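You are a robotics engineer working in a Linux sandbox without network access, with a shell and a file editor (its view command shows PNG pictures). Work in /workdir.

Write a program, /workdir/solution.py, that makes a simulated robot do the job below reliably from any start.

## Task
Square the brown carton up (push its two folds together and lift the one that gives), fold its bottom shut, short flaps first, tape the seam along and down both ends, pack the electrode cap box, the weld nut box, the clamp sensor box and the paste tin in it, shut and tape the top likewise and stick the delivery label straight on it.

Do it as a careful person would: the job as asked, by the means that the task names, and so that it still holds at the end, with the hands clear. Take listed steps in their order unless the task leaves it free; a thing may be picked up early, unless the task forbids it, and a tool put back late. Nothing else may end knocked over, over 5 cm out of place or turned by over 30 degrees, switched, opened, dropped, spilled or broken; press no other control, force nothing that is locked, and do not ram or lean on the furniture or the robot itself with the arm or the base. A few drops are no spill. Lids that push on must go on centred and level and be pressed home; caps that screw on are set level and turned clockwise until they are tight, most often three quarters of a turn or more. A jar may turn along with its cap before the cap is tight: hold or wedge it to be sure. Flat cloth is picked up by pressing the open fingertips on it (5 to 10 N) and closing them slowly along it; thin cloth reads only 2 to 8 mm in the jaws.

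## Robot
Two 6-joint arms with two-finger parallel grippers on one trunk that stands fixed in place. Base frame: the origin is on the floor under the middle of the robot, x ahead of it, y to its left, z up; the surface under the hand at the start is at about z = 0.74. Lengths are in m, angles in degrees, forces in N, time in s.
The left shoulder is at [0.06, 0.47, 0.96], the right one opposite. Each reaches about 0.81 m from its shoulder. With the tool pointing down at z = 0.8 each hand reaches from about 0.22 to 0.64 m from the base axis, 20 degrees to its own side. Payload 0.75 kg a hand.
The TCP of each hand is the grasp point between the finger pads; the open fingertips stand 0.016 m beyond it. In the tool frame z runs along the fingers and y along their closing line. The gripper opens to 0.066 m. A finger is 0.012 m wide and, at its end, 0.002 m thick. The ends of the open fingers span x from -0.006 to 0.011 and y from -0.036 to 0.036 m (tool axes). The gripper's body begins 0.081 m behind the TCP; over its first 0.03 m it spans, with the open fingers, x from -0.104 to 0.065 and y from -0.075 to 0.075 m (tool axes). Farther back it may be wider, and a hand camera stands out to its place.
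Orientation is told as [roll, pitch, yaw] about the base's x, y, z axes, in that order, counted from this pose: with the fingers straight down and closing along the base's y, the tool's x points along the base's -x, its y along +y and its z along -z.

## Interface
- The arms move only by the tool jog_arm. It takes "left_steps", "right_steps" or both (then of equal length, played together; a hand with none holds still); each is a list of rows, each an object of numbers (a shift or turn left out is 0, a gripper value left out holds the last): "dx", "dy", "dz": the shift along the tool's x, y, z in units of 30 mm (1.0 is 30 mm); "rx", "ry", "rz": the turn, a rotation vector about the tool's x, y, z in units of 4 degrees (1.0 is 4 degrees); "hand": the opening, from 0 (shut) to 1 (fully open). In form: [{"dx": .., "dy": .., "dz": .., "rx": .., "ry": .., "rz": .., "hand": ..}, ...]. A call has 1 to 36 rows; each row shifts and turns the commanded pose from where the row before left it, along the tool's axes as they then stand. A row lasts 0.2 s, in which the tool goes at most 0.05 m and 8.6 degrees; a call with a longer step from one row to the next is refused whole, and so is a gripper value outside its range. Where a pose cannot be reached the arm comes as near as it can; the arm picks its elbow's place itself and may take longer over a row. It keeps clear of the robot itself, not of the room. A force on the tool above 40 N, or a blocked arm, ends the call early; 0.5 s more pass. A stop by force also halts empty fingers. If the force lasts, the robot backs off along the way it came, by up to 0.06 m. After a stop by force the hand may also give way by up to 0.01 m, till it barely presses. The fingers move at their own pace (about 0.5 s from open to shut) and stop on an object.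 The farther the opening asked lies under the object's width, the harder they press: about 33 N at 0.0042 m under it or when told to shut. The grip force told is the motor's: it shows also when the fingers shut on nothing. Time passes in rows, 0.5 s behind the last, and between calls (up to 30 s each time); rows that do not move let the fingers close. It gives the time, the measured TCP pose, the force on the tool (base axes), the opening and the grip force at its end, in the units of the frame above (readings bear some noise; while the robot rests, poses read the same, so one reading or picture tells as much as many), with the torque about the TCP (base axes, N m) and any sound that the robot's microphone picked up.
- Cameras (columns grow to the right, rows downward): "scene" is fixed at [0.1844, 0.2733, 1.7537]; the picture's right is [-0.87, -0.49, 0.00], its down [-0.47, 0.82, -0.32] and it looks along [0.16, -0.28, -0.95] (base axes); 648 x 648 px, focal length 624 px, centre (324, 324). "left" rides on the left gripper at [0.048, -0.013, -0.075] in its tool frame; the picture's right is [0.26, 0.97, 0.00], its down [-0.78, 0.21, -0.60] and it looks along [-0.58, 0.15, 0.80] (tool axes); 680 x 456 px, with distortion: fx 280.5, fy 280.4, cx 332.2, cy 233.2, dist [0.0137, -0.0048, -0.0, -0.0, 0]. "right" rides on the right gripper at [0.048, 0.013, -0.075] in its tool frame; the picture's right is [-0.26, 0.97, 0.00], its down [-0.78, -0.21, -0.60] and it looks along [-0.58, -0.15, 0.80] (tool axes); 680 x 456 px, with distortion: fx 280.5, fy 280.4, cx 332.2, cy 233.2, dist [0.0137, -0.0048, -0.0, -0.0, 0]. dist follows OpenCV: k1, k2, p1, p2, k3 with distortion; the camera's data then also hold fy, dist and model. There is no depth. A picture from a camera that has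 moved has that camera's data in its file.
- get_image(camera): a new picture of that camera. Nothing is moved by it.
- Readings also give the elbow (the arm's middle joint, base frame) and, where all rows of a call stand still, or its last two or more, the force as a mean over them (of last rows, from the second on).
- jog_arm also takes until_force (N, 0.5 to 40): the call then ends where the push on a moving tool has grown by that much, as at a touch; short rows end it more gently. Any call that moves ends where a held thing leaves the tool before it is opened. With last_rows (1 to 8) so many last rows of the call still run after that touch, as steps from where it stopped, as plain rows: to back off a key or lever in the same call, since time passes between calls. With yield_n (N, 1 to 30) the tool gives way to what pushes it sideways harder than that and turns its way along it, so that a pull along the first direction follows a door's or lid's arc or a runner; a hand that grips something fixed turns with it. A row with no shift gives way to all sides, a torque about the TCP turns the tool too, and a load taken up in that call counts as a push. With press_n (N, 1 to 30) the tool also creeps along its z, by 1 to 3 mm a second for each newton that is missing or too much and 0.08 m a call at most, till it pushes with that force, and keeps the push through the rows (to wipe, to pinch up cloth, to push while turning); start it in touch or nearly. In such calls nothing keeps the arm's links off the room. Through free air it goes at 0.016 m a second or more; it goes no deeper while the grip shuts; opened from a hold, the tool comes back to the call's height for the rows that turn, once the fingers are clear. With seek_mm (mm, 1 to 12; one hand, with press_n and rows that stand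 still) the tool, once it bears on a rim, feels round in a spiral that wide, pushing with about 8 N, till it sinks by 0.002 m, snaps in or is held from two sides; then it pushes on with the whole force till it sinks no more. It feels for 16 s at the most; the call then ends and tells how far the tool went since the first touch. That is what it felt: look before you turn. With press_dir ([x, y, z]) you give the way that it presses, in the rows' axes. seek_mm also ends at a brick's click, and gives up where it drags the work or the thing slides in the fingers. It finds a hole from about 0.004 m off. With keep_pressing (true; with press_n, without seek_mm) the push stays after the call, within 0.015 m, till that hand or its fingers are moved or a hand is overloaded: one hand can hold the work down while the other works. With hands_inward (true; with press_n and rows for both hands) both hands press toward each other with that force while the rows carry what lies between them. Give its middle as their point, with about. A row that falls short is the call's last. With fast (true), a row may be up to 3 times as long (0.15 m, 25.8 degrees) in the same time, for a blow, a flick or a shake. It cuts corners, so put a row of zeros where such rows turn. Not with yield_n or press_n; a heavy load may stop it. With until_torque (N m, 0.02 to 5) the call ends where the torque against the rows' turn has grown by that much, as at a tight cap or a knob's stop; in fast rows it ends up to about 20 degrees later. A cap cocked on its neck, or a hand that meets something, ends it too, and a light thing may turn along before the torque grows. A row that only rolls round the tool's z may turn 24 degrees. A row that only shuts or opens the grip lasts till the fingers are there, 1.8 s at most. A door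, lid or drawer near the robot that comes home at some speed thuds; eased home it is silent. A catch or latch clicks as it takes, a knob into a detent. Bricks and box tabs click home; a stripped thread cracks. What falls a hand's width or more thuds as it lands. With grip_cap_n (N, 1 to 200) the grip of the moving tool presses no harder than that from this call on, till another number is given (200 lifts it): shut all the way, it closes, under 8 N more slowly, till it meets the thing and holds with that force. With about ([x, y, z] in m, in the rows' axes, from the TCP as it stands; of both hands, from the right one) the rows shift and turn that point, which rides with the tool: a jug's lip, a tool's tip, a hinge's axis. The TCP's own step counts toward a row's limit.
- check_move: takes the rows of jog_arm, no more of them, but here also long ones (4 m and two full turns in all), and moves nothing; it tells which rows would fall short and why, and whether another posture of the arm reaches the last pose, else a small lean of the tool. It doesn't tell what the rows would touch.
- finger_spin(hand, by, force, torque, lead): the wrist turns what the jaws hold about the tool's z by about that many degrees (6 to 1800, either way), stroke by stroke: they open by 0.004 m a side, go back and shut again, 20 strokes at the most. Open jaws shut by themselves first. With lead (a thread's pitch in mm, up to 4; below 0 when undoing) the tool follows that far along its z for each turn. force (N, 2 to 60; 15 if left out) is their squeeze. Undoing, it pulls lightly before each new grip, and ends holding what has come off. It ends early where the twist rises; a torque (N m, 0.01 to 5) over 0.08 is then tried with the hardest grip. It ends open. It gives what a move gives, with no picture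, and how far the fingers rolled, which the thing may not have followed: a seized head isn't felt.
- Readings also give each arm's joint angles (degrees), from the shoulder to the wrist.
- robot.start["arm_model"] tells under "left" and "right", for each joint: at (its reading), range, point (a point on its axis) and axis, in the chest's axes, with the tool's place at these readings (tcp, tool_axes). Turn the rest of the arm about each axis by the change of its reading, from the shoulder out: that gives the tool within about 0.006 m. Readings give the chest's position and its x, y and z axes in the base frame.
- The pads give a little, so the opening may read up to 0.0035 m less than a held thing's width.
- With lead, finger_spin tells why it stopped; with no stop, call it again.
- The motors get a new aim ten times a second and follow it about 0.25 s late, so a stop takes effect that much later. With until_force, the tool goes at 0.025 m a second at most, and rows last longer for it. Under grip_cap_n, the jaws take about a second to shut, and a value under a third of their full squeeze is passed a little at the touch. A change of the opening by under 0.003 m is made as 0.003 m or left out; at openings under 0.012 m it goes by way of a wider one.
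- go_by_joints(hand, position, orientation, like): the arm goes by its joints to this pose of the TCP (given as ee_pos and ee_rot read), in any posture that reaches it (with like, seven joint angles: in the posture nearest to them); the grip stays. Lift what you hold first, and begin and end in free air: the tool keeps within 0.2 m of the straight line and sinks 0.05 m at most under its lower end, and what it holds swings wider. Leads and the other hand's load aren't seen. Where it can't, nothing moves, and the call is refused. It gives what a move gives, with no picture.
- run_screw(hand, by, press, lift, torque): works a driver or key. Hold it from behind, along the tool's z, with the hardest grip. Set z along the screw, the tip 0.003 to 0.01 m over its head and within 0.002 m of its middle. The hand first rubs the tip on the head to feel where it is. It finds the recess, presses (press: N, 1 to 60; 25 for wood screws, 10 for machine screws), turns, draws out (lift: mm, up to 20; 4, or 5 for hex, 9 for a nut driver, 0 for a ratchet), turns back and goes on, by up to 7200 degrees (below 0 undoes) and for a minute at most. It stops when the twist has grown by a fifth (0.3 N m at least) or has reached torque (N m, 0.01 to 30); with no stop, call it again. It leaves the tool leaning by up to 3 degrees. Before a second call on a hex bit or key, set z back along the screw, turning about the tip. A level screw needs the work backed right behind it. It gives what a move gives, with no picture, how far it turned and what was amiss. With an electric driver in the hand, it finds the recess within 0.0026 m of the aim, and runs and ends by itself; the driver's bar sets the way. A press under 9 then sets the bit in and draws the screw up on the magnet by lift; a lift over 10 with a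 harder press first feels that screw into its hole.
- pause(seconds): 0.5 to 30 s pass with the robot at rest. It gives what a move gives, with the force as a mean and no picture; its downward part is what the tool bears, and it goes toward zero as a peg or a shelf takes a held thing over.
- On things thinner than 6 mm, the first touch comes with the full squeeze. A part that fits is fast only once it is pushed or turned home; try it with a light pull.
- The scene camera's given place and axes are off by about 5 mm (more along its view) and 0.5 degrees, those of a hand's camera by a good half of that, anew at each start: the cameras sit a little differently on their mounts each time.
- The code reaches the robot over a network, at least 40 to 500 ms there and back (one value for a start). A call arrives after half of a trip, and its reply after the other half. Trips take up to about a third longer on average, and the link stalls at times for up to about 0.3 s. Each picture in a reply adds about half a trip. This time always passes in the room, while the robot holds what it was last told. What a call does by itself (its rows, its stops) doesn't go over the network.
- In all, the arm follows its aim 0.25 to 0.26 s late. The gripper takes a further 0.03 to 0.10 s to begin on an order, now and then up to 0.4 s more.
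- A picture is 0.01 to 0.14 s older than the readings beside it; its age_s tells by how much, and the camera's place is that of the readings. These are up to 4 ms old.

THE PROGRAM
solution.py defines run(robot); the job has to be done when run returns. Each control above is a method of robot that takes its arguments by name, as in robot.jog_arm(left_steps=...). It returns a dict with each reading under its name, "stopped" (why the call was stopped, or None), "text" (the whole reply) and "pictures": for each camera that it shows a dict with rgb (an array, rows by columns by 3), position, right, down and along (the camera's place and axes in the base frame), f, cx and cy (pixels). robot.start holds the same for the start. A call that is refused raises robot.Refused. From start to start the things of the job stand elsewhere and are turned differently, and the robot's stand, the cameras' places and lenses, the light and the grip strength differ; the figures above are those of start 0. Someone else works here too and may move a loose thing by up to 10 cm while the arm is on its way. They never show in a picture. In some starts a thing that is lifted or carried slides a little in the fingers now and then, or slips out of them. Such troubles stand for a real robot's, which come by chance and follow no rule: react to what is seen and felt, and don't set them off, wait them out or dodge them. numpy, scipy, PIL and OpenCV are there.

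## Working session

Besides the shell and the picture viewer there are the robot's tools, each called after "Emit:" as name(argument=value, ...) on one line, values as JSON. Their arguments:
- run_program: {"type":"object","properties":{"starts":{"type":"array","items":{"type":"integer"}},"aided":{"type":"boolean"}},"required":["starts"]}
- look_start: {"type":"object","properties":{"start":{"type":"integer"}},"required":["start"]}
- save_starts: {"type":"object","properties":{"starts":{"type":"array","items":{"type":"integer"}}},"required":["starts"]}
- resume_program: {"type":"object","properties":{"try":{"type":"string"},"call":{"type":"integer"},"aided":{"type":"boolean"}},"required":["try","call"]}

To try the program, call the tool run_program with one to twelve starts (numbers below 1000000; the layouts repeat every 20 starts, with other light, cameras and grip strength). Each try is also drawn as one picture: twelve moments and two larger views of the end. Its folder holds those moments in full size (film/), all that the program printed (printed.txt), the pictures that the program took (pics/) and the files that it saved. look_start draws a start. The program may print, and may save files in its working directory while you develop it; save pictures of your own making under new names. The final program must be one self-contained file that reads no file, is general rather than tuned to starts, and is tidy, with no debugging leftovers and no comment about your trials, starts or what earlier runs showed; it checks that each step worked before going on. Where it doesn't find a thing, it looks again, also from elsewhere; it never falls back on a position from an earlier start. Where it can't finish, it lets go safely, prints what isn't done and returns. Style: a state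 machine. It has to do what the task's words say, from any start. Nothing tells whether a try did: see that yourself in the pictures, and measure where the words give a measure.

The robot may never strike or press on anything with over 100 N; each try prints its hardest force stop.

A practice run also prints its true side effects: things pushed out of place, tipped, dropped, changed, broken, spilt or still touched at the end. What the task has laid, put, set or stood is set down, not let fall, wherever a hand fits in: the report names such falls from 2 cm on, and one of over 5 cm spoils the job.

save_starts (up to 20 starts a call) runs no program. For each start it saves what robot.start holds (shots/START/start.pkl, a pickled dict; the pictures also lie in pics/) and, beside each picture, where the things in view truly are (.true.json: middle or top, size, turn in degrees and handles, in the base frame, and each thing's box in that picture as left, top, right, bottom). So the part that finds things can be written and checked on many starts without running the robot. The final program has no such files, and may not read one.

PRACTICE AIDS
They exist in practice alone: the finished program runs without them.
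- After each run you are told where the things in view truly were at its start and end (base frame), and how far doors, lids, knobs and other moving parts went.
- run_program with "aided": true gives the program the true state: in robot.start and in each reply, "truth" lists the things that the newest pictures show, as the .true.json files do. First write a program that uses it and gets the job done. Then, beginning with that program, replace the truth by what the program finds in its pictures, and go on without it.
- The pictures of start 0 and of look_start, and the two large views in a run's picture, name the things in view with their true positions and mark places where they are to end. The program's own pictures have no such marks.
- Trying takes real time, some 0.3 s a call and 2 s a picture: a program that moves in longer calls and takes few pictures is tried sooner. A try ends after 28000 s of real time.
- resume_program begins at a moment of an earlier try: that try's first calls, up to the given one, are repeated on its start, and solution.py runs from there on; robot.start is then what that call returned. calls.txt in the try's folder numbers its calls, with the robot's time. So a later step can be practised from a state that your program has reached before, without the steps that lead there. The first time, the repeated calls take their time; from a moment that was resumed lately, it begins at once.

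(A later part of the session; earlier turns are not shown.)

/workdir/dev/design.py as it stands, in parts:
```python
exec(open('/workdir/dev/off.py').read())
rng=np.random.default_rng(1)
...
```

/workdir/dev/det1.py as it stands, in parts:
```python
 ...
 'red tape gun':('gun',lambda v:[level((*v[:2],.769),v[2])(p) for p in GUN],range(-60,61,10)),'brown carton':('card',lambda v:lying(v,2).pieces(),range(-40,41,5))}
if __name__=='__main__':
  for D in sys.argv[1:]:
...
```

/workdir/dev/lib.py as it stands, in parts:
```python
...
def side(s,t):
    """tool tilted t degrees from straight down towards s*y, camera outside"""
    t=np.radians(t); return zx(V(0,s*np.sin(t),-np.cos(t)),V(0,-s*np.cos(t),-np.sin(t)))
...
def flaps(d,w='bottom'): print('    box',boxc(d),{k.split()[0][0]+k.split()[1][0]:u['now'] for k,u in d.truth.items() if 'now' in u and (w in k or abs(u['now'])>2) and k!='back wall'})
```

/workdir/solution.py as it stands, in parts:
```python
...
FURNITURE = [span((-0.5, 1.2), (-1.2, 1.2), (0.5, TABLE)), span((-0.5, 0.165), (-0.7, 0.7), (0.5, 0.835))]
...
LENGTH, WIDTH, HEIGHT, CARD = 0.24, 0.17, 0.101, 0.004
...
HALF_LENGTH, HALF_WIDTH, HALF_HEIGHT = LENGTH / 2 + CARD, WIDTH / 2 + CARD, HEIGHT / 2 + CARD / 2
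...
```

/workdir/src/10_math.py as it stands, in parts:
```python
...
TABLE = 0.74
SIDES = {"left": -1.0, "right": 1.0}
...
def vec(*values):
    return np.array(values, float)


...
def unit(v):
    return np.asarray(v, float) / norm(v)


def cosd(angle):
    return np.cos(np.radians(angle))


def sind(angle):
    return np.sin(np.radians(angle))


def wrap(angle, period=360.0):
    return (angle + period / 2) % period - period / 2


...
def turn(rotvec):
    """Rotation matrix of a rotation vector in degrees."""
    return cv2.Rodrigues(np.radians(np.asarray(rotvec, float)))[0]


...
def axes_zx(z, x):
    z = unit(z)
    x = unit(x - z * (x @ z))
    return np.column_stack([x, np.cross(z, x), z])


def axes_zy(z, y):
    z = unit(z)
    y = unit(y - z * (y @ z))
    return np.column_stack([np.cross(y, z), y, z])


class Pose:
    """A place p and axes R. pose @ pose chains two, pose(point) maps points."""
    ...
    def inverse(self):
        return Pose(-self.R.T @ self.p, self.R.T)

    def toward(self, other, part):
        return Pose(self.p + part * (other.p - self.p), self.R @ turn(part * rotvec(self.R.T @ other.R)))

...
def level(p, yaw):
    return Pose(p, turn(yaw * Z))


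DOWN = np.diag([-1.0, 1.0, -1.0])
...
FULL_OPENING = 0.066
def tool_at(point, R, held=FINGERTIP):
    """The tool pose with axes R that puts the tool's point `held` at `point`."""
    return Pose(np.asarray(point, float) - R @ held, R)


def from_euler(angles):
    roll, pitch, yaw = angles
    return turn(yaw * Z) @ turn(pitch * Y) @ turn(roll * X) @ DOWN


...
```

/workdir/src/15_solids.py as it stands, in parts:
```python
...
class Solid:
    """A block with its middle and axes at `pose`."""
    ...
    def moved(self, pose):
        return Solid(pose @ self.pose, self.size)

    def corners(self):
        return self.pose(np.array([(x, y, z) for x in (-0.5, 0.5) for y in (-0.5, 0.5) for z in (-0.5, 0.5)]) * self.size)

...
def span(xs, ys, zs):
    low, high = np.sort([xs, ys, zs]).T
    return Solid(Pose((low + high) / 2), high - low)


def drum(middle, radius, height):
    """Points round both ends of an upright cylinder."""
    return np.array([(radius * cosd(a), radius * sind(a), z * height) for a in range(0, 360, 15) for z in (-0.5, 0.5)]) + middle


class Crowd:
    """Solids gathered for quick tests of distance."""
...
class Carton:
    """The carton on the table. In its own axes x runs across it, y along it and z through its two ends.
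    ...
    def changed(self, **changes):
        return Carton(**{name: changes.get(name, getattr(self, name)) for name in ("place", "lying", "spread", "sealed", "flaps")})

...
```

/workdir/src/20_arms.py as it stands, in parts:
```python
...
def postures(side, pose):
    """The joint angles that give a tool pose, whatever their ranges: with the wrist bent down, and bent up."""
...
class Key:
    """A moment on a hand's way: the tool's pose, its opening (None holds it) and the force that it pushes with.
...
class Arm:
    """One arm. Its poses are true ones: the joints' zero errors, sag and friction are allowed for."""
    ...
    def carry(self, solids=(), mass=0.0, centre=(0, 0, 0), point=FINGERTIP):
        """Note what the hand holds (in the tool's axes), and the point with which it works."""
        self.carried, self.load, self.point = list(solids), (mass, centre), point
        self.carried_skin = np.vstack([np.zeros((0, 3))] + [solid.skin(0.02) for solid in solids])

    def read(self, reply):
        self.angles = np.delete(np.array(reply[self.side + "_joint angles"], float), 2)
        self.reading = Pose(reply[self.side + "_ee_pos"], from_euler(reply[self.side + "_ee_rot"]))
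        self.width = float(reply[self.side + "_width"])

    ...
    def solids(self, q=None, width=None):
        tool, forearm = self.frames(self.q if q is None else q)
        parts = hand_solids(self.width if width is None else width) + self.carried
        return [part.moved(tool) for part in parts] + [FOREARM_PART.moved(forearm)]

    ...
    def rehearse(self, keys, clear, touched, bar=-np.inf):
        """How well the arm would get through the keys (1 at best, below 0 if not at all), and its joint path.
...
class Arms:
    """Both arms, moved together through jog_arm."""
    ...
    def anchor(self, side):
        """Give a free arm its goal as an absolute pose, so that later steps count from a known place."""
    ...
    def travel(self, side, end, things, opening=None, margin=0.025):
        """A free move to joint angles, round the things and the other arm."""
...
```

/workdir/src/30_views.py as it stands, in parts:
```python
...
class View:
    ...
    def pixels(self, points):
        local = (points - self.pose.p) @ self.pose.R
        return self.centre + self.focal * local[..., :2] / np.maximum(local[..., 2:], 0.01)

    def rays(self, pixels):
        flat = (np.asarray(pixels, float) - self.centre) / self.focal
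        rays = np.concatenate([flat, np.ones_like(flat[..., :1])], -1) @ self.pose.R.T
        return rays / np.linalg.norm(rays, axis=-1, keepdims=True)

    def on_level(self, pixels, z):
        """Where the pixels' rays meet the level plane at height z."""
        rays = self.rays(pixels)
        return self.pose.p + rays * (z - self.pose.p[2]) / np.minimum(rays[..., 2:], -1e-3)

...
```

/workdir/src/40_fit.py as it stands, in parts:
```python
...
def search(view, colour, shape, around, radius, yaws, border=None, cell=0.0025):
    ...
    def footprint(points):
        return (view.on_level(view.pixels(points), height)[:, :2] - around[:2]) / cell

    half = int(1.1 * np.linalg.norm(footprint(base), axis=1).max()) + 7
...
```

View /workdir/v/a.png

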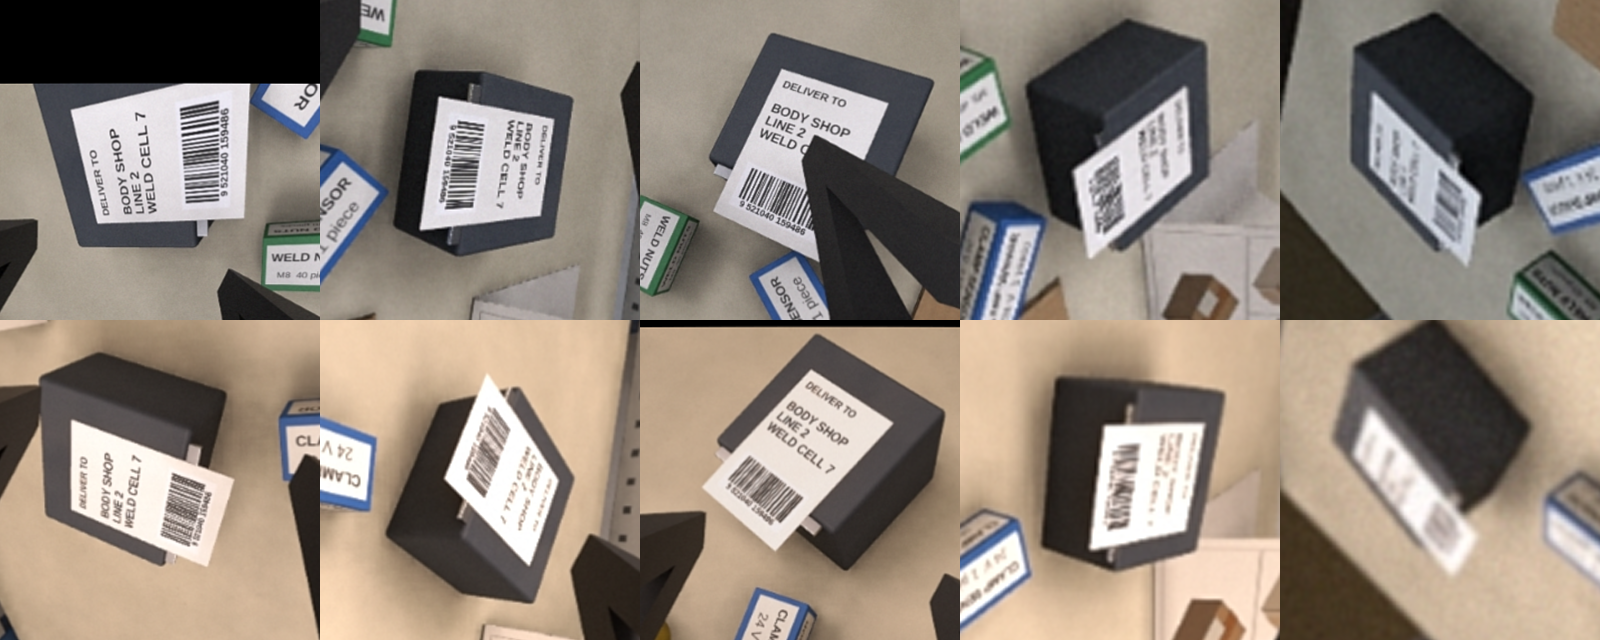

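```bash
cd /workdir; cat > src/16_things.py <<'E'


# ---------------------------------------------------------------- the other things' shapes

class Item:
    """A thing to pack. `pose` is that of its middle, with x along its length; None once it is packed."""

    def __init__(self, name, colour, size, slot):
        self.name, self.colour, self.size, self.slot = name, colour, vec(*size), vec(*slot)
        self.round = size[0] == size[1]
        self.pose = None

    def resting(self, place):
        return level((*place[:2], TABLE + self.size[2] / 2), place[2])

    def solid(self, pose=None):
        return Solid(pose or self.pose, self.size)

    def label(self, place):
        """The white label on its top."""
        top = self.resting(place) + Z * self.size[2] / 2
        return [drum(top.p, 0.0265, 0)[::2] if self.round else Solid(top, self.size * (0.9, 0.735, 0)).corners()]


def packing_list():
    """The items, each with its corner of the carton as signs of x and y."""
    return [Item("electrode cap box", "orange", (0.088, 0.04, 0.028), (1, -1)),
            Item("weld nut box", "green", (0.07, 0.048, 0.038), (1, 1)),
            Item("clamp sensor box", "blue", (0.095, 0.045, 0.034), (-1, 1)),
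            Item("paste tin", "yellow", (0.056, 0.056, 0.037), (-1, -1))]


# The tape gun's axes: x from the middle of its handle to its head, z up as it lies on its side.
GUN_PARTS = [span((-0.06, 0.08), (-0.014, 0.014), (-0.018, 0.018)), span((0.073, 0.181), (-0.026, 0.082), (-0.029, 0.026)),
             span((0.17, 0.246), (-0.045, 0.0), (-0.029, 0.027))]
GUN_MASS, GUN_CENTRE = 0.4, vec(0.113, 0.01, 0)
ROLLER, ROLLER_RADIUS = vec(0.233, -0.0314, 0), 0.012
GUN_GRIP = Pose((0.043, 0, -0.011), DOWN)


def gun_resting(place):
    return level((*place[:2], TABLE + 0.029), place[2])


def gun_pieces(pose):
    """Its red handle and its roll of tape."""
    return [pose(span((-0.061, 0.06), (-0.0098, 0.0098), (-0.015, 0.015)).corners()), pose(drum((0.127, 0.026, 0), 0.0533, 0.048))]


# The label's axes: x along it, from the end that hangs over the feeder's edge.
LABEL_SIZE, FEEDER_HEIGHT = vec(0.114, 0.076, 0), 0.075
FEEDER = span((-0.035, 0.087), (-0.061, 0.061), (-FEEDER_HEIGHT, 0))


def label_resting(place):
    return level((*place[:2], TABLE + FEEDER_HEIGHT), place[2])


LEAFLET_WIDTH, LEAFLET_HEIGHT, LEAFLET_LEAN = 0.42, 0.306, 30.0
BACK_WALL = span((0.76, 0.9), (-1, 1), (TABLE, 1.6))
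E
cat > src/50_ways.py <<'E'


# ---------------------------------------------------------------- the hands' ways

def leaning(side, tilt, spin=0.0):
    """Tool axes that point `tilt` degrees from straight down toward the other arm, closing along x till spun."""
    s = SIDES[side]
    return axes_zx((0, s * sind(tilt), -cosd(tilt)), vec(0, -s * cosd(tilt), -sind(tilt))) @ turn(spin * Z)


def opening_way(side, flat, goal, pitch, along):
    """Squeeze the flat carton's two folds, swing the right one up and drag the carton to `goal` on the way.

    `flat` and `goal` are the level poses of the wall that stays on the table. The left hand lets go
    once the carton is square, the right one stays on the upper fold.
    """
    tip = vec(0.011 if pitch < 0 else 0.0025, 0, 0.016)

    def key(angle, force, gap=0.0, height=0.0, pace=0.008):
        frame = flat.toward(goal, np.clip((angle - 45) / 20, 0, 1))
        upper = vec(along, -LENGTH / 2 - WIDTH * cosd(angle), 0.0035 + WIDTH * sind(angle))
        lower = vec(along, LENGTH / 2, 0.0035)
        push = SIDES[side] * force * unit(lower - upper)
        if side == "left":
            point, roll = lower + (0, 0.003 + gap, -0.003), np.interp(angle, (60, 90), (-30, -42))
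            push = push - 0.15 * force * Z
        else:
            point, roll = upper - (0, 0.005 + gap, 0.0105), 10 - 0.15 * angle
        return Key(frame @ tool_at(point + height * Z, from_euler((roll, pitch, 0)), tip), 0, frame.R @ push, pace)

    keys = [key(2.5, 0, 0.01, 0.07), key(2.5, 0, 0.012, pace=0.012), key(2.5, 0, pace=0.004), key(2.5, 15), key(2.5, 15)]
    return keys + [key(angle, force) for angle, force in ((8, 15), (12, 12), (16, 9), (22, 7), (30, 5), (37, 4), (45, 4),
                                                          (55, 4), (65, 4), (75, 3), (83, 3), (90, 3))]


def creasing_key(frame, angle, pitch, along, press, height=0.0):
    """The right hand bears on the lying carton's upper right fold, which stands at that angle."""
    radial = vec(0, -cosd(angle), sind(angle))
    fold = vec(along, -LENGTH / 2 - 0.002, 0.0055 + height) + WIDTH * radial
    return Key(frame @ tool_at(fold, from_euler((-30, pitch, 0)), vec(0.0025, 0.005, 0.0013)), 0, -press * frame.R @ radial, 0.008)


def carrying_way(side, start, end, contact, roll, spin):
    """Pinch the carton between its end walls, lift it, roll it about its length and set it down.

    `start` and `end` are the level poses of its middle, `contact` is where the hands bear, counted from
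    there. The left hand is a pivot; the right one turns the carton with its two open fingers.
    """
    s = SIDES[side]

    def key(middle, rolled=0.0, force=14.0, gap=0.002, pace=0.012):
        point = turn(rolled * Y) @ contact - s * (LENGTH / 2 + CARD / 2 + gap) * Y
        if side == "left" or not roll:
            R, opening = leaning(side, 50, spin), 0
        else:
            R, opening = turn((spin + rolled) * Y) @ leaning(side, 90 - 12 * cosd(spin + rolled)), 0.055
        return Key(middle @ tool_at(point, R), opening, s * force * middle.R[:, 1], pace)

    height = 0.95 if roll else start.p[2] + 0.025
    lifted, above = (Pose((*pose.p[:2], height), pose.R) for pose in (start, end))
    turning = lifted.toward(above, 0.5) if not roll else Pose((max(end.p[0], 0.36), *above.p[1:]), start.toward(end, 0.5).R)
    keys = [key(start, force=0, gap=0.025), key(start, force=0, pace=0.006), key(start), key(start), key(lifted)]
    keys += [key(turning, rolled) for rolled in np.linspace(0, roll, 1 + abs(roll) // 30)]
    return keys + [key(above, roll), key(end + 0.012 * Z, roll), key(end + -0.001 * Z, roll, pace=0.005),
                   key(end, roll, 0), key(end, roll, 0, 0.025, 0.006)]


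def short_flap_way(side, carton, tilt):
    """Fold a short flap in with one finger, then roll the hand so that the other brings the front flap over it."""
    s = SIDES[side]
    wall = carton.flap(1, side, 0) @ Pose(R=turn(-s * 90 * Z))

    def key(angle, spin=0, opening=FULL_OPENING, gap=0.004, inward=0, down=0, out=0.0, pace=0.015):
        radius = np.interp(angle, (0, 90), (0.05, 0.035))
        tip = vec(-0.034, s * (radius * sind(angle) - gap * cosd(angle) - out), radius * cosd(angle) + gap * sind(angle) + 0.4 * out)
        pose = Pose(wall(tip), carton.pose.R @ leaning(side, tilt, s * spin)) @ Pose((0, s * (opening / 2 + 0.001), -0.016))
        return Key(pose, opening, wall.R @ vec(0, s * inward, -down), pace)

    keys = [key(0, gap=0.03), key(0, gap=0.008, pace=0.01)]
    keys += [key(angle, inward=np.interp(angle, (0, 42, 98), (0, 4, 0)), down=6 * angle / 98) for angle in range(7, 99, 7)]
    keys += [key(98, spin, gap=0.002, down=6) for spin in (30, 60, 90)]
    keys += [key(98, 90, opening, gap=0.002, down=6) for opening in (0.028, 0.028, FULL_OPENING)]
    return keys + [key(90, 90, gap=0.006), key(90, 90, gap=0.006, out=0.09, pace=0.01)]


def back_flap_key(carton, angle, slant, opening, out=0.0, down=0):
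    """The right hand at the right edge of the back flap."""
    flap = carton.flap(1, "back", angle)
    ahead = cosd(slant) * flap.R[:, 1] - sind(slant) * flap.R[:, 2]
    return Key(Pose(flap(0, -0.115, 0.066) - out * ahead, axes_zy(ahead, flap.R[:, 0])), opening, -down * Z, 0.012)


def front_flap_way(carton, tilt):
    """The left hand swings the front flap down, then holds both long flaps shut with a finger on each."""
    R = carton.pose.R @ leaning("left", tilt)

    def key(angle, gap=0.004, down=0):
        tip = carton.flap(1, "front", angle)(gap, -0.085, np.interp(angle, (35, 75), (0.068, 0.056)))
        return Key(tool_at(tip, R, vec(0, -0.034, 0.016)), FULL_OPENING, -down * Z, 0.01)

    start = min(carton.flaps[0], 45) - 4
    keys = [key(start, 0.025)] + [key(angle, down=down) for angle, down in zip(np.linspace(start, 75, 8), np.linspace(1, 8, 8))]
    return keys + [Key(tool_at(carton.pose(0, 0.085, HALF_HEIGHT + 0.002), R), FULL_OPENING, -18 * Z, 0.004)]


def steadying_way(carton, along, tilt, bearing):
    """The left hand bears on the back flap, clear of the seam."""
    R = carton.pose.R @ turn(bearing * Z) @ leaning("left", tilt, 90)
    return [Key(tool_at(carton.pose(0.066, along, HALF_HEIGHT + height), R), 0, -down * Z, pace)
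            for height, down, pace in ((0.03, 0, 0.01), (0.002, 0, 0.008), (0.002, 18, 0.008))]


def taping_way(carton, grip):
    """The tape gun's way up the right end and along the seam to the middle, and on from there and down the left end.

    `grip` is the tool's pose in the gun's axes.
    """
    def key(y, z, lean, push=(0, 0), pace=0.008):
        gun = Pose(R=axes_zx(-X, vec(0, -sind(lean), -cosd(lean))))
        return Key(carton.pose @ Pose((0, y, z)) @ gun @ Pose(-ROLLER) @ grip, None, carton.pose.R @ vec(0, *push), pace)

    end, top, low = HALF_LENGTH + ROLLER_RADIUS, HALF_HEIGHT + ROLLER_RADIUS, HALF_HEIGHT - 0.055
    corner = [(HALF_LENGTH + 0.018 * cosd(angle), HALF_HEIGHT + 0.018 * sind(angle)) for angle in (15, 45, 75)]
    first = [key(-end - 0.03, low + 0.01, -50), key(-end, low, -50, pace=0.006), key(-end, low, -50, (7, 0)),
             key(-end, HALF_HEIGHT - 0.008, -50, (7, 0), 0.005)]
    first += [key(-y, z, lean, pace=0.004) for (y, z), lean in zip(corner, (-45, -30, -15))]
    first += [key(-HALF_LENGTH + 0.008, top, -5, (1, -8), 0.004), key(0, top, -5, (1, -8))]
    second = [key(HALF_LENGTH - 0.008, top, -5, (1, -8))]
    second += [key(y, z, lean, pace=0.004) for (y, z), lean in zip(corner[::-1], (15, 35, 52))]
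    second += [key(end, HALF_HEIGHT - 0.008, 58, (-8, 0), 0.004), key(end, low, 58, (-8, 0), 0.005), key(end, low, 58),
               key(end + 0.035, low + 0.01, 45), key(end + 0.06, low + 0.05, 25), key(end + 0.06, top + 0.04, 0, pace=0.015)]
    return first, second
E
cat > dev/off.py <<'E'
import glob,sys,time,os,pickle,json
for f in sorted(glob.glob('/workdir/src/*.py')): exec(open(f).read())
np.set_printoptions(precision=4,suppress=True,linewidth=200)
V=vec
def mkarms():
    A={s:Arm(s) for s in SIDES}
    for a in A.values(): a.width=0.066; a.q=V(-55,-42,122,0,80,0)
    return A
E
cat > dev/spot.py <<'E'
exec(open('/workdir/dev/off.py').read())
A=mkarms(); none=Crowd([]); F=Crowd(FURNITURE)
def ev(side,keys,clear=none,touched=F):
    m,p=A[side].rehearse(keys,clear,touched); return m,p
def best(opts):
    r=[(m,k) for k,m in opts]; return max(r,key=lambda t:round(t[0],2))
def score(place,sealed,verbose=False):
    C=Carton(place,sealed=sealed); out={}
    for s in SIDES: out['short'+s[0]]=best((t,ev(s,short_flap_way(s,C,t))[0]) for t in (62,))
    out['back']=best((sl,ev('right',[back_flap_key(C,a,sl,0.04,o) for a,o in ((0,.05),(0,0),(25,0),(50,0),(75,0),(75,.05))])[0]) for sl in (20,))
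    C2=C.changed(flaps=(39,90,0,90))
    out['front']=best((t,ev('left',front_flap_way(C2,t))[0]) for t in (42,))
    G=GUN_GRIP@Pose(R=turn(-5*Y)); a,b=taping_way(C,G)
    A['right'].carry([p.moved(G.inverse()) for p in GUN_PARTS]); A['right'].width=0.02
    m,p=ev('right',a+b,F); out['tape']=(m,0)
    if p is not None and m>0:
        cr=Crowd([s for q in p[len(a)-1:] for s in A['right'].solids(q)])
        out['steady']=best(((al,t,br),ev('left',steadying_way(C,al,t,br),cr)[0]) for al in (0.06,0.09) for t in (30,40,50) for br in (0,-20,-40,-60))
        if verbose: print(np.array(p).round())
    A['right'].carry()
    return out
if __name__=='__main__':
  for x in (0.29,0.32,0.35):
    for y in (-0.12,-0.15,-0.18):
        for yaw in (0,10,20,30):
            o=[score((x,y,yaw),s) for s in (False,True)]
            print(x,y,yaw,'min %.2f'%min(m for d in o for m,_ in d.values()),[' '.join('%s %.1f'%(k,m) for k,(m,_) in d.items() if m<0.9) for d in o],[d.get('steady',(0,0))[1] for d in o])
E
time python3 dev/spot.py
```

```text
0.29 -0.12 0 min -inf ['tape -inf', 'tape -inf'] [0, 0]
0.29 -0.12 10 min -inf ['shortl 0.9 tape -inf', 'front 0.6 tape -inf'] [0, 0]
0.29 -0.12 20 min -inf ['shortl -inf tape -inf', 'shortl -0.1 front 0.1 tape -inf'] [0, 0]
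0.29 -0.12 30 min -inf ['shortl 0.1 back 0.8 tape -inf', 'shortl -0.7 front 0.4 tape -inf'] [0, 0]
0.29 -0.15 0 min -inf ['tape -inf', 'tape -inf'] [0, 0]
0.29 -0.15 10 min -inf ['shortl 0.7 tape -inf', 'shortl 0.9 front 0.7 tape -inf'] [0, 0]
0.29 -0.15 20 min -inf ['shortl -0.1 tape -inf', 'shortl -0.1 front 0.3 tape -inf'] [0, 0]
0.29 -0.15 30 min -inf ['shortl 0.2 back 0.6 tape -inf', 'shortl -0.7 front 0.6 tape -inf'] [0, 0]
0.29 -0.18 0 min -inf ['tape -inf', 'tape -inf'] [0, 0]
0.29 -0.18 10 min -inf ['shortl 0.6 tape 0.2 steady -0.3', 'shortl 0.7 front 0.8 tape -inf'] [(0.06, 50, -40), 0]
0.29 -0.18 20 min -inf ['shortl -0.3 tape 0.6 steady 0.4', 'shortl -0.1 front 0.5 tape -inf'] [(0.09, 50, -60), 0]
0.29 -0.18 30 min -inf ['shortl 0.4 back 0.5 tape 0.8', 'shortl -0.7 back 0.9 front 0.9 tape -inf'] [(0.09, 40, -60), 0]
0.32 -0.12 0 min -inf ['tape -inf', 'tape -inf'] [0, 0]
0.32 -0.12 10 min -inf ['tape -inf', 'front 0.8 tape -inf'] [0, 0]
0.32 -0.12 20 min -inf ['shortl 0.2 tape -inf', 'shortl 0.6 front 0.2 tape -inf'] [0, 0]
0.32 -0.12 30 min -inf ['shortl -0.1 back 0.6 tape -inf', 'shortl -0.4 front 0.4 tape -inf'] [0, 0]
0.32 -0.15 0 min -inf ['tape -inf', 'tape -inf'] [0, 0]
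0.32 -0.15 10 min -inf ['tape -inf', 'shortl 0.8 tape -inf'] [0, 0]
0.32 -0.15 20 min -inf ['shortl 0.0 tape -inf', 'shortl 0.4 front 0.4 tape -inf'] [0, 0]
0.32 -0.15 30 min -inf ['shortl 0.0 back 0.5 tape -inf', 'shortl -0.4 back 0.8 front 0.6 tape -inf'] [0, 0]
0.32 -0.18 0 min -inf ['tape -inf', 'tape -inf'] [0, 0]
0.32 -0.18 10 min -inf ['shortl 0.8 tape 0.6 steady -0.3', 'shortl 0.8 tape -inf'] [(0.09, 50, -40), 0]
0.32 -0.18 20 min -inf ['shortl -0.2 back 0.8 tape -inf', 'shortl 0.1 front 0.7 tape -inf'] [0, 0]
0.32 -0.18 30 min -inf ['shortl 0.2 back 0.3', 'shortl -0.4 back 0.7 front 0.8 tape -inf'] [(0.09, 50, -60), 0]
0.35 -0.12 0 min -inf ['tape -inf', 'tape -inf'] [0, 0]
0.35 -0.12 10 min -inf ['tape -inf', 'shortl 0.9 tape -inf'] [0, 0]
0.35 -0.12 20 min -inf ['shortl 0.4 tape -inf', 'shortl 0.6 front 0.4 tape -inf'] [0, 0]
0.35 -0.12 30 min -inf ['shortl -0.3 back 0.4 tape -inf', 'shortl 0.4 back 0.8 front 0.3 tape -inf'] [0, 0]
0.35 -0.15 0 min -inf ['tape -inf', 'tape -inf'] [0, 0]
0.35 -0.15 10 min -inf ['tape -inf', 'tape -inf'] [0, 0]
0.35 -0.15 20 min -inf ['shortl 0.2 back 0.9 tape -inf', 'shortl 0.4 front 0.6 tape -inf'] [0, 0]
0.35 -0.15 30 min -inf ['shortl -0.1 back 0.3 tape -inf', 'shortl 0.2 back 0.6 front 0.6 tape -inf'] [0, 0]
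0.35 -0.18 0 min -inf ['tape -inf', 'tape -inf'] [0, 0]
0.35 -0.18 10 min -inf ['tape -inf', 'tape -inf'] [0, 0]
0.35 -0.18 20 min -inf ['shortl 0.1 back 0.7 tape -inf', 'shortl 0.2 front 0.8 tape -inf'] [0, 0]
0.35 -0.18 30 min -inf ['shortl 0.1 shortr 0.7 back 0.1 tape -inf', 'shortl 0.0 back 0.5 front 0.9 tape -inf'] [0, 0]
real	0m4.871s
user	0m4.853s
sys	0m0.208s
```

```bash
cd /workdir; cat >> dev/off.py <<'E'
def showq(side,keys,idx=None):
    for b in (0,1):
        near=None; out=[]
        for i,k in enumerate(keys):
            o=postures(side,k.pose)
            if not o: out.append('FAR'); continue
            q=o[b] if near is None else min(o,key=lambda q:np.abs(wrap(q-near)).sum()); near=q
            if idx is None or i in idx: out.append(str(q.round().astype(int).tolist()).replace(' ',''))
        print(side[0],b,' '.join(out))
E
cat > /tmp/t.py <<'E'
exec(open('/workdir/dev/off.py').read())
for place in ((0.32,-0.16,20),(0.32,-0.19,5)):
  for sealed in (0,1):
    C=Carton(place,sealed=sealed); G=GUN_GRIP@Pose(R=turn(-5*Y)); a,b=taping_way(C,G); print(place,sealed)
    showq('right',a+b,(0,3,5,7,8,9,11,13,14,17,18))
    showq('left',short_flap_way('left',C,62),(0,8,15,16,17,18,22,23))
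E
python3 /tmp/t.py
```

```text
(0.32, -0.16, 20) 0
r 0 [-21,2,149,130,67,72] [-15,-9,151,133,58,77] [-2,-28,147,133,34,70] [33,-34,143,-137,18,-35] [63,-21,134,-106,45,-58] [79,-4,117,-98,59,-61] [89,23,83,-91,72,-110] [92,40,68,-92,76,-130] [92,44,71,-93,76,-124] [90,28,76,-90,72,-102] [86,9,92,-89,66,-80]
r 1 [-21,2,149,-50,-67,-108] [-15,-9,151,-47,-58,-103] [-2,-28,147,-47,-34,-110] [33,-34,143,43,-18,145] [63,-21,134,74,-45,122] [79,-4,117,82,-59,119] [89,23,83,89,-72,70] [92,40,68,88,-76,50] [92,44,71,87,-76,56] [90,28,76,90,-72,78] [86,9,92,91,-66,100]
l 0 [66,16,105,130,5,-132] [65,9,120,159,12,-162] [65,13,123,166,18,-169] [64,12,120,161,15,-134] [62,12,118,150,13,-94] [60,12,117,139,14,-54] [60,11,116,134,13,-50] [62,22,91,55,9,32]
l 1 [66,16,105,-50,-5,48] [65,9,120,-21,-12,18] [65,13,123,-14,-18,11] [64,12,120,-19,-15,46] [62,12,118,-30,-13,86] [60,12,117,-41,-14,126] [60,11,116,-46,-13,130] [62,22,91,-125,-9,-148]
(0.32, -0.16, 20) 1
r 0 [-21,25,148,134,82,55] [-15,13,153,140,76,59] [-2,-11,156,149,54,47] [33,-22,154,-160,38,-10] [63,-11,144,-123,54,-33] [79,5,125,-108,63,-42] [89,29,90,-95,73,-96] [92,47,72,-94,77,-119] [92,53,71,-96,77,-114] [90,34,83,-94,72,-89] [86,14,102,-96,66,-64]
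r 1 [-21,25,148,-46,-82,-125] [-15,13,153,-40,-76,-121] [-2,-11,156,-31,-54,-133] [33,-22,154,20,-38,170] [63,-11,144,57,-54,147] [79,5,125,72,-63,138] [89,29,90,85,-73,84] [92,47,72,86,-77,61] [92,53,71,84,-77,66] [90,34,83,86,-72,91] [86,14,102,84,-66,116]
l 0 [66,26,109,168,17,-170] [65,22,123,170,27,-174] [65,27,124,172,33,-176] [64,25,122,170,30,-144] [62,24,121,165,27,-111] [60,24,120,160,27,-76] [60,23,120,159,25,-75] [62,30,96,138,11,-52]
l 1 [66,26,109,-12,-17,10] [65,22,123,-10,-27,6] [65,27,124,-8,-33,4] [64,25,122,-10,-30,36] [62,24,121,-15,-27,69] [60,24,120,-20,-27,104] [60,23,120,-21,-25,105] [62,30,96,-42,-11,128]
(0.32, -0.19, 5) 0
r 0 [-38,-11,166,129,70,69] [-27,-29,166,134,54,79] [-2,-49,158,146,17,63] [49,-43,147,82,-44,111] [70,-21,133,85,-65,118] [79,0,113,88,-73,117] [84,30,72,92,-81,66] [85,49,52,92,-84,42] [85,52,55,91,-84,49] [84,36,63,93,-81,73] [82,15,84,93,-77,98]
r 1 [-38,-11,166,-51,-70,-111] [-27,-29,166,-46,-54,-101] [-2,-49,158,-34,-17,-117] [49,-43,147,-98,44,-69] [70,-21,133,-95,65,-62] [79,0,113,-92,73,-63] [84,30,72,-88,81,-114] [85,49,52,-88,84,-138] [85,52,55,-89,84,-131] [84,36,63,-87,81,-107] [82,15,84,-87,77,-82]
l 0 [58,24,92,80,24,-93] [54,18,107,96,27,-112] [54,20,110,106,29,-124] [54,20,107,101,28,-88] [53,21,104,95,28,-52] [51,22,101,90,30,-18] [51,21,100,88,30,-15] [57,32,74,61,29,18]
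l 1 [58,24,92,-100,-24,87] [54,18,107,-84,-27,68] [54,20,110,-74,-29,56] [54,20,107,-79,-28,92] [53,21,104,-85,-28,128] [51,22,101,-90,-30,162] [51,21,100,-92,-30,165] [57,32,74,-119,-29,-162]
(0.32, -0.19, 5) 1
r 0 [-38,26,165,133,94,43] [-27,9,170,144,86,51] [-2,-30,170,167,46,39] [49,-31,160,-119,52,-38] [70,-10,143,-104,68,-40] [79,8,120,-97,74,-46] [84,35,79,-90,81,-101] [85,55,56,-90,84,-127] [85,60,56,-90,84,-122] [84,40,71,-89,81,-94] [82,19,94,-90,76,-67]
r 1 [-38,26,165,-47,-94,-137] [-27,9,170,-36,-86,-129] [-2,-30,170,-13,-46,-141] [49,-31,160,61,-52,142] [70,-10,143,76,-68,140] [79,8,120,83,-74,134] [84,35,79,90,-81,79] [85,55,56,90,-84,53] [85,60,56,90,-84,58] [84,40,71,91,-81,86] [82,19,94,90,-76,113]
l 0 [58,33,96,108,25,-123] [54,28,110,120,31,-139] [54,32,111,126,34,-147] [54,31,109,122,33,-112] [53,31,106,116,32,-77] [51,32,103,111,32,-42] [51,31,103,109,32,-40] [57,39,80,85,25,-8]
l 1 [58,33,96,-72,-25,57] [54,28,110,-60,-31,41] [54,32,111,-54,-34,33] [54,31,109,-58,-33,68] [53,31,106,-64,-32,103] [51,32,103,-69,-32,138] [51,31,103,-71,-32,140] [57,39,80,-95,-25,172]
```

```bash
cd /workdir; cat > /tmp/t.py <<'E'
exec(open('/workdir/dev/spot.py').read().split("if __name__")[0])
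for flip in (0,180):
 for pitch in (0,-15,-30):
  print('flip',flip,'pitch',pitch)
  G=GUN_GRIP@Pose(R=turn((pitch-5)*Y)@turn(flip*Z)); A['right'].carry([p.moved(G.inverse()) for p in GUN_PARTS]); A['right'].width=0.02
  for y in (-0.15,-0.18,-0.21):
    t='  y%.2f '%y
    for x in (0.29,0.32,0.35):
        for yaw in (0,10,20):
            r=[]
            for sealed in (0,1):
                C=Carton((x,y,yaw),sealed=sealed); a,b=taping_way(C,G); r.append(ev('right',a+b,F)[0])
            t+=' %4.1f/%4.1f'%tuple(np.maximum(r,-9))
        t+=' |'
    print(t)
E
python3 /tmp/t.py
```

```text
flip 0 pitch 0
  y-0.15  -9.0/-9.0 -9.0/-9.0 -9.0/-9.0 | -9.0/-9.0 -9.0/-9.0 -9.0/-9.0 | -9.0/-9.0 -9.0/-9.0 -9.0/-9.0 |
  y-0.18  -9.0/-9.0  0.2/-9.0  0.6/-9.0 | -9.0/-9.0  0.6/-9.0 -9.0/-9.0 | -9.0/-9.0 -9.0/-9.0 -9.0/-9.0 |
  y-0.21  -9.0/-9.0 -0.2/-9.0 -9.0/-9.0 | -9.0/-9.0  0.2/-9.0  0.5/-9.0 |  0.3/-9.0 -9.0/-9.0  0.7/-9.0 |
flip 0 pitch -15
  y-0.15  -9.0/-9.0 -9.0/-9.0 -9.0/-0.2 | -9.0/-9.0 -9.0/-9.0 -0.4/-0.2 | -9.0/-9.0 -9.0/-9.0 -0.4/-9.0 |
  y-0.18  -9.0/-9.0 -9.0/-9.0 -9.0/-0.2 | -9.0/-9.0 -9.0/-9.0 -9.0/-0.2 | -9.0/-9.0 -9.0/-9.0 -9.0/-9.0 |
  y-0.21  -9.0/-9.0 -9.0/-0.2 -9.0/-0.2 | -9.0/-9.0 -9.0/-0.2  0.7/-0.2 | -9.0/-9.0  0.2/-0.2  0.6/-0.2 |
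flip 0 pitch -30
  y-0.15  -9.0/-9.0 -9.0/-9.0 -9.0/-9.0 | -9.0/-9.0 -9.0/-9.0 -9.0/-9.0 | -9.0/-9.0 -9.0/-9.0 -9.0/-9.0 |
  y-0.18  -9.0/-9.0 -9.0/-9.0 -9.0/-9.0 | -9.0/-9.0 -9.0/-9.0 -9.0/-9.0 | -9.0/-9.0 -9.0/-9.0 -9.0/-9.0 |
  y-0.21  -9.0/-9.0 -9.0/-9.0 -9.0/-9.0 | -9.0/-9.0 -9.0/-9.0 -9.0/-9.0 | -9.0/-9.0 -9.0/-9.0 -9.0/-9.0 |
flip 180 pitch 0
  y-0.15  -9.0/-9.0 -0.2/-9.0  0.4/-0.2 | -9.0/-9.0 -0.2/-9.0  0.6/-0.2 | -9.0/-9.0 -0.3/-0.2  0.8/-0.2 |
  y-0.18  -9.0/-9.0  0.2/-9.0  0.6/-0.2 | -9.0/-9.0  0.6/-0.2  0.5/-0.2 | -1.3/-9.0  0.6/-0.2  0.6/-0.2 |
  y-0.21  -9.0/-9.0 -0.1/-0.2  0.1/-0.2 | -9.0/-9.0  0.2/-0.2  0.5/-0.2 |  0.3/-9.0  0.5/-0.2  0.7/-0.2 |
flip 180 pitch -15
  y-0.15  -9.0/-9.0 -9.0/-9.0 -0.5/-0.2 | -9.0/-9.0 -9.0/-9.0 -0.4/-0.2 | -9.0/-9.0 -9.0/-9.0 -0.4/-0.2 |
  y-0.18  -9.0/-9.0 -9.0/-9.0  0.8/-0.2 | -9.0/-9.0 -9.0/-9.0  0.5/-0.2 | -9.0/-9.0 -9.0/-9.0  0.3/-0.2 |
  y-0.21  -9.0/-9.0  0.3/-0.2  0.8/-0.2 | -9.0/-9.0  0.3/-0.2  0.7/-0.2 | -9.0/-9.0  0.2/-0.2  0.6/-0.2 |
flip 180 pitch -30
  y-0.15  -9.0/-9.0 -9.0/-9.0 -9.0/-9.0 | -9.0/-9.0 -9.0/-9.0 -9.0/-9.0 | -9.0/-9.0 -9.0/-9.0 -9.0/-9.0 |
  y-0.18  -9.0/-9.0 -9.0/-9.0 -9.0/-0.8 | -9.0/-9.0 -9.0/-9.0 -9.0/-0.7 | -9.0/-9.0 -9.0/-9.0 -9.0/-0.7 |
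  y-0.21  -9.0/-9.0 -9.0/-9.0  0.0/-0.2 | -9.0/-9.0 -9.0/-9.0  0.1/-0.2 | -9.0/-9.0 -9.0/-9.0  0.1/-0.2 |
```

```bash
cd /workdir; python3 - <<'E'
s=open('src/16_things.py').read()
i=s.index('GUN_PARTS ='); j=s.index('GUN_MASS')
s=s[:i]+'''GUN_PARTS = [span((-0.06, 0.08), (-0.014, 0.014), (-0.018, 0.018)), span((0.17, 0.246), (-0.045, 0.0), (-0.028, 0.028)),
             *(Solid(level((0.127, 0.026, 0), angle), (0.1, 0.041, 0.052)) for angle in (0, 45, 90, 135))]
'''+s[j:]
open('src/16_things.py','w').write(s)
s=open('src/50_ways.py').read()
s=s.replace('def taping_way(carton, grip):','def taping_way(carton, grip, near=-35, far=58):').replace(', -50',', near').replace('(-45, -30, -15)','np.linspace(near, -5, 5)[1:4]').replace('(15, 35, 52)','np.linspace(-5, far, 5)[1:4]').replace(', 58',', far').replace('near=-35, far=far','near=-35, far=58')
open('src/50_ways.py','w').write(s)
E
grep -n "def taping_way" src/50_ways.py
cat > /tmp/t.py <<'E'
exec(open('/workdir/dev/spot.py').read().split("if __name__")[0])
for flip,pitch,near,far in ((0,0,-30,58),(0,0,-15,58),(180,0,-30,58),(0,8,-30,58),(180,8,-30,58),(180,0,-30,50)):
  print('flip',flip,'pitch',pitch,near,far)
  G=GUN_GRIP@Pose(R=turn((pitch-5)*Y)@turn(flip*Z)); A['right'].carry([p.moved(G.inverse()) for p in GUN_PARTS]); A['right'].width=0.02
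  for y in (-0.15,-0.18,-0.21):
    t='  y%.2f '%y
    for x in (0.29,0.32,0.35):
        for yaw in (0,10,20):
            r=[]
            for sealed in (0,1):
                C=Carton((x,y,yaw),sealed=sealed); a,b=taping_way(C,G,near,far); r.append(ev('right',a+b,F)[0])
            t+=' %4.1f/%4.1f'%tuple(np.maximum(r,-9))
        t+=' |'
    print(t)
E
python3 /tmp/t.py
```

```text
113:def taping_way(carton, grip, near=-35, far=58):
flip 0 pitch 0 -30 58
  y-0.15  -9.0/-9.0 -9.0/-9.0 -9.0/-9.0 | -9.0/-9.0 -9.0/-9.0 -9.0/-9.0 | -9.0/-9.0 -9.0/-9.0 -9.0/-9.0 |
  y-0.18  -9.0/-9.0  0.3/-9.0 -9.0/-9.0 | -9.0/-9.0 -9.0/-9.0 -9.0/-9.0 | -9.0/-9.0 -9.0/-9.0 -9.0/-9.0 |
  y-0.21  -9.0/-9.0  0.3/-9.0 -9.0/-9.0 | -9.0/-9.0 -9.0/-9.0  0.5/-9.0 | -9.0/-9.0 -9.0/-9.0  0.7/-9.0 |
flip 0 pitch 0 -15 58
  y-0.15  -9.0/-9.0 -0.1/ 0.1 -9.0/-9.0 | -9.0/-9.0 -0.1/-9.0 -9.0/-9.0 | -9.0/-9.0 -9.0/-9.0 -9.0/-9.0 |
  y-0.18  -0.6/-9.0 -9.0/-9.0 -9.0/-9.0 | -0.8/-9.0 -9.0/-9.0 -9.0/-9.0 | -1.2/-9.0 -9.0/-9.0 -9.0/-9.0 |
  y-0.21   0.3/-9.0 -0.1/-9.0 -9.0/-9.0 |  0.5/-9.0 -9.0/-9.0  0.5/-9.0 | -9.0/-9.0 -9.0/-9.0  0.7/-9.0 |
flip 180 pitch 0 -30 58
  y-0.15  -9.0/-9.0 -0.2/-9.0  0.5/ 0.4 | -9.0/-9.0 -0.2/ 0.0  0.5/ 0.4 | -9.0/-9.0 -0.3/-0.0  0.7/ 0.5 |
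  y-0.18  -9.0/-9.0  0.3/-9.0  0.2/ 0.4 | -0.9/-9.0  0.4/ 0.2  0.5/ 0.4 | -1.3/-9.0  0.6/ 0.5  0.6/ 0.5 |
  y-0.21  -9.0/-9.0  0.3/-0.1  0.1/ 0.4 |  0.0/-9.0  0.1/ 0.3  0.5/ 0.4 |  0.3/-0.0  0.3/ 0.7  0.7/ 0.5 |
flip 0 pitch 8 -30 58
  y-0.15  -9.0/-9.0 -9.0/-9.0 -9.0/-9.0 | -9.0/-9.0 -9.0/-9.0 -9.0/-9.0 | -9.0/-9.0 -9.0/-9.0 -9.0/-9.0 |
  y-0.18  -9.0/-9.0 -9.0/-9.0 -9.0/-9.0 | -9.0/-9.0 -9.0/-9.0 -9.0/-9.0 | -9.0/-9.0 -9.0/-9.0 -9.0/-9.0 |
  y-0.21  -9.0/-9.0 -9.0/-9.0 -9.0/-9.0 | -9.0/-9.0 -9.0/-9.0 -9.0/-9.0 | -9.0/-9.0 -9.0/-9.0 -9.0/-9.0 |
flip 180 pitch 8 -30 58
  y-0.15  -9.0/-9.0  0.1/-9.0  0.6/ 0.1 | -9.0/-9.0  0.4/-0.0  0.9/ 0.1 | -9.0/-9.0  0.6/ 0.3  0.9/ 0.1 |
  y-0.18  -9.0/-9.0 -0.0/-9.0  0.6/ 0.1 | -9.0/-9.0  0.3/-9.0  0.9/ 0.1 |  0.1/-9.0  0.7/ 0.3  0.9/ 0.1 |
  y-0.21  -9.0/-9.0  0.0/-9.0  0.7/ 0.1 | -9.0/-9.0  0.4/-0.1  0.9/ 0.1 |  0.1/-9.0  0.7/ 0.3  0.9/ 0.1 |
flip 180 pitch 0 -30 50
  y-0.15  -9.0/-9.0 -0.2/-9.0  0.5/ 0.5 | -9.0/-9.0 -0.2/ 0.1  0.5/ 0.9 | -9.0/-9.0 -0.3/ 0.1  0.7/ 0.9 |
  y-0.18  -9.0/-9.0  0.3/-9.0  0.2/ 0.5 | -0.9/-9.0  0.4/ 0.2  0.5/ 0.9 | -1.2/-0.6  0.6/ 0.6  0.6/ 0.9 |
  y-0.21  -9.0/-9.0  0.3/-0.1  0.1/ 0.6 |  0.0/-9.0  0.1/ 0.3  0.5/ 0.9 |  0.3/-0.0  0.3/ 0.7  0.7/ 0.9 |
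```

```bash
cd /workdir; cat > /tmp/t.py <<'E'
exec(open('/workdir/dev/spot.py').read().split("if __name__")[0])
for flip,pitch,near,far in ((0,0,-10,55),(0,8,-10,55),(180,0,-25,55)):
  print('flip',flip,'pitch',pitch,near,far)
  G=GUN_GRIP@Pose(R=turn((pitch-5)*Y)@turn(flip*Z)); A['right'].carry([p.moved(G.inverse()) for p in GUN_PARTS]); A['right'].width=0.02
  for y in (-0.09,-0.12,-0.15,-0.18):
    t='  y%.2f '%y
    for x in (0.27,0.30,0.33):
        for yaw in (5,12,19,26):
            r=[]
            for sealed in (0,1):
                C=Carton((x,y,yaw),sealed=sealed); a,b=taping_way(C,G,near,far); r.append(ev('right',a+b,F)[0])
            t+=' %2d/%2d'%tuple(np.maximum(np.array(r)*10,-9))
        t+=' |'
    print(t)
E
python3 /tmp/t.py
```

```text
flip 0 pitch 0 -10 55
  y-0.09  -9/-9 -9/-9 -9/-9 -9/-9 | -9/-9 -9/-9 -9/-9 -9/-9 | -9/-9 -9/-9 -9/-9 -9/-9 |
  y-0.12  -9/-9 -9/-9  2/ 1 -9/-9 | -9/-9 -9/-9  0/-9 -9/-9 | -9/-9 -9/-9 -9/-9 -9/-9 |
  y-0.15  -9/-9  2/ 0 -9/-9 -9/-9 | -9/-9  3/ 2 -9/-9 -9/-9 | -9/-9  2/-9 -9/-9 -9/-9 |
  y-0.18   3/-9  2/-9 -9/-9 -9/-9 |  3/-9 -9/-9 -9/-9 -9/-9 |  2/ 2 -9/-9 -9/-9  7/-9 |
flip 0 pitch 8 -10 55
  y-0.09  -9/-9 -9/-9 -1/ 0 -9/-9 | -9/-9 -9/-9  0/ 1 -9/-9 | -9/-9 -9/-9  0/ 1 -9/-9 |
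  y-0.12  -9/-9  0/ 1  7/ 2 -9/-9 | -9/-9  0/ 1  1/-9 -9/-9 | -9/-9  0/ 1 -9/-9 -9/-9 |
  y-0.15   0/-9  4/-9 -9/-9 -9/-9 |  0/ 1  7/ 2 -9/-9 -9/-9 |  0/ 1  3/ 0 -9/-9 -9/-9 |
  y-0.18   2/-9  3/-9 -9/-9 -9/-9 |  4/-9 -9/-9 -9/-9 -9/-9 |  6/ 2 -9/-9 -9/-9 -9/-9 |
flip 180 pitch 0 -25 55
  y-0.09  -9/-9 -9/-9 -9/-9  1/-6 | -9/-9 -9/-9 -9/-9  3/ 4 | -9/-9 -9/-9 -9/-9  4/ 4 |
  y-0.12  -9/-9 -9/-9  1/ 2  5/-6 | -9/-9 -9/-9  2/ 3  5/ 5 | -9/-9 -9/-9  2/ 4  6/ 8 |
  y-0.15  -9/-9  1/-9  3/ 1  2/-6 | -9/-9  2/ 1  4/ 5  5/ 5 | -9/-9  1/ 3  5/ 8  6/ 8 |
  y-0.18   0/-9  1/-9  1/ 1  1/-6 |  1/-9  2/ 0  2/ 5  4/ 5 |  1/ 0  4/ 4  4/ 8  7/ 8 |
```

```bash
cd /workdir; python3 - <<'E'
s=open('src/40_fit.py').read()
s=s.replace('''        return (view.on_level(view.pixels(points), height)[:, :2] - around[:2]) / cell
''','''        rays = points - view.pose.p
        return ((view.pose.p + rays * (height - view.pose.p[2]) / rays[:, 2:])[:, :2] - around[:2]) / cell
''')
open('src/40_fit.py','w').write(s)
E
cat > dev/e29.py <<'E'
import pickle
PARK=vec(-55,-42,122,0,80,0)
SURVEY=np.array([[56,26,78,-25,60,126],[44,22,81,-11,56,-91],[73,31,92,-69,67,-109],[66,-30,118,-33,70,-22],[-36,7,134,63,90,-38],[-23,12,101,63,96,27],[-27,-15,150,82,60,138]],float)
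UNSEEN=[span((0.1,0.8),(-0.8,0.8),(TABLE,0.83)),span((0.5,0.85),(-0.7,0.7),(TABLE,0.88)),span((0.58,0.85),(-0.7,0.7),(TABLE,1.03)),BACK_WALL]
def run(robot):
    A=Arms(robot); out=[]
    def pic(c):
        r=robot.get_image(camera=c); out.append((c,r['pictures'][c],A[c].angles if c in SIDES else None,r.get('truth')))
    for s in SIDES: A.anchor(s)
    A.travel('left',PARK,UNSEEN)
    for s in ('right','left'):
        for q in SURVEY: A.travel(s,q,UNSEEN,margin=0.04); pic(s)
        A.travel(s,PARK,UNSEEN)
    pic('scene'); pickle.dump(out,open('survey.pkl','wb'))
E
cat src/1*.py src/20_arms.py dev/e29.py > solution.py; python3 -m py_compile solution.py; df -h /workdir | tail -1
```

```text
/dev/vda        252G  2.6G   79G   4% /
```

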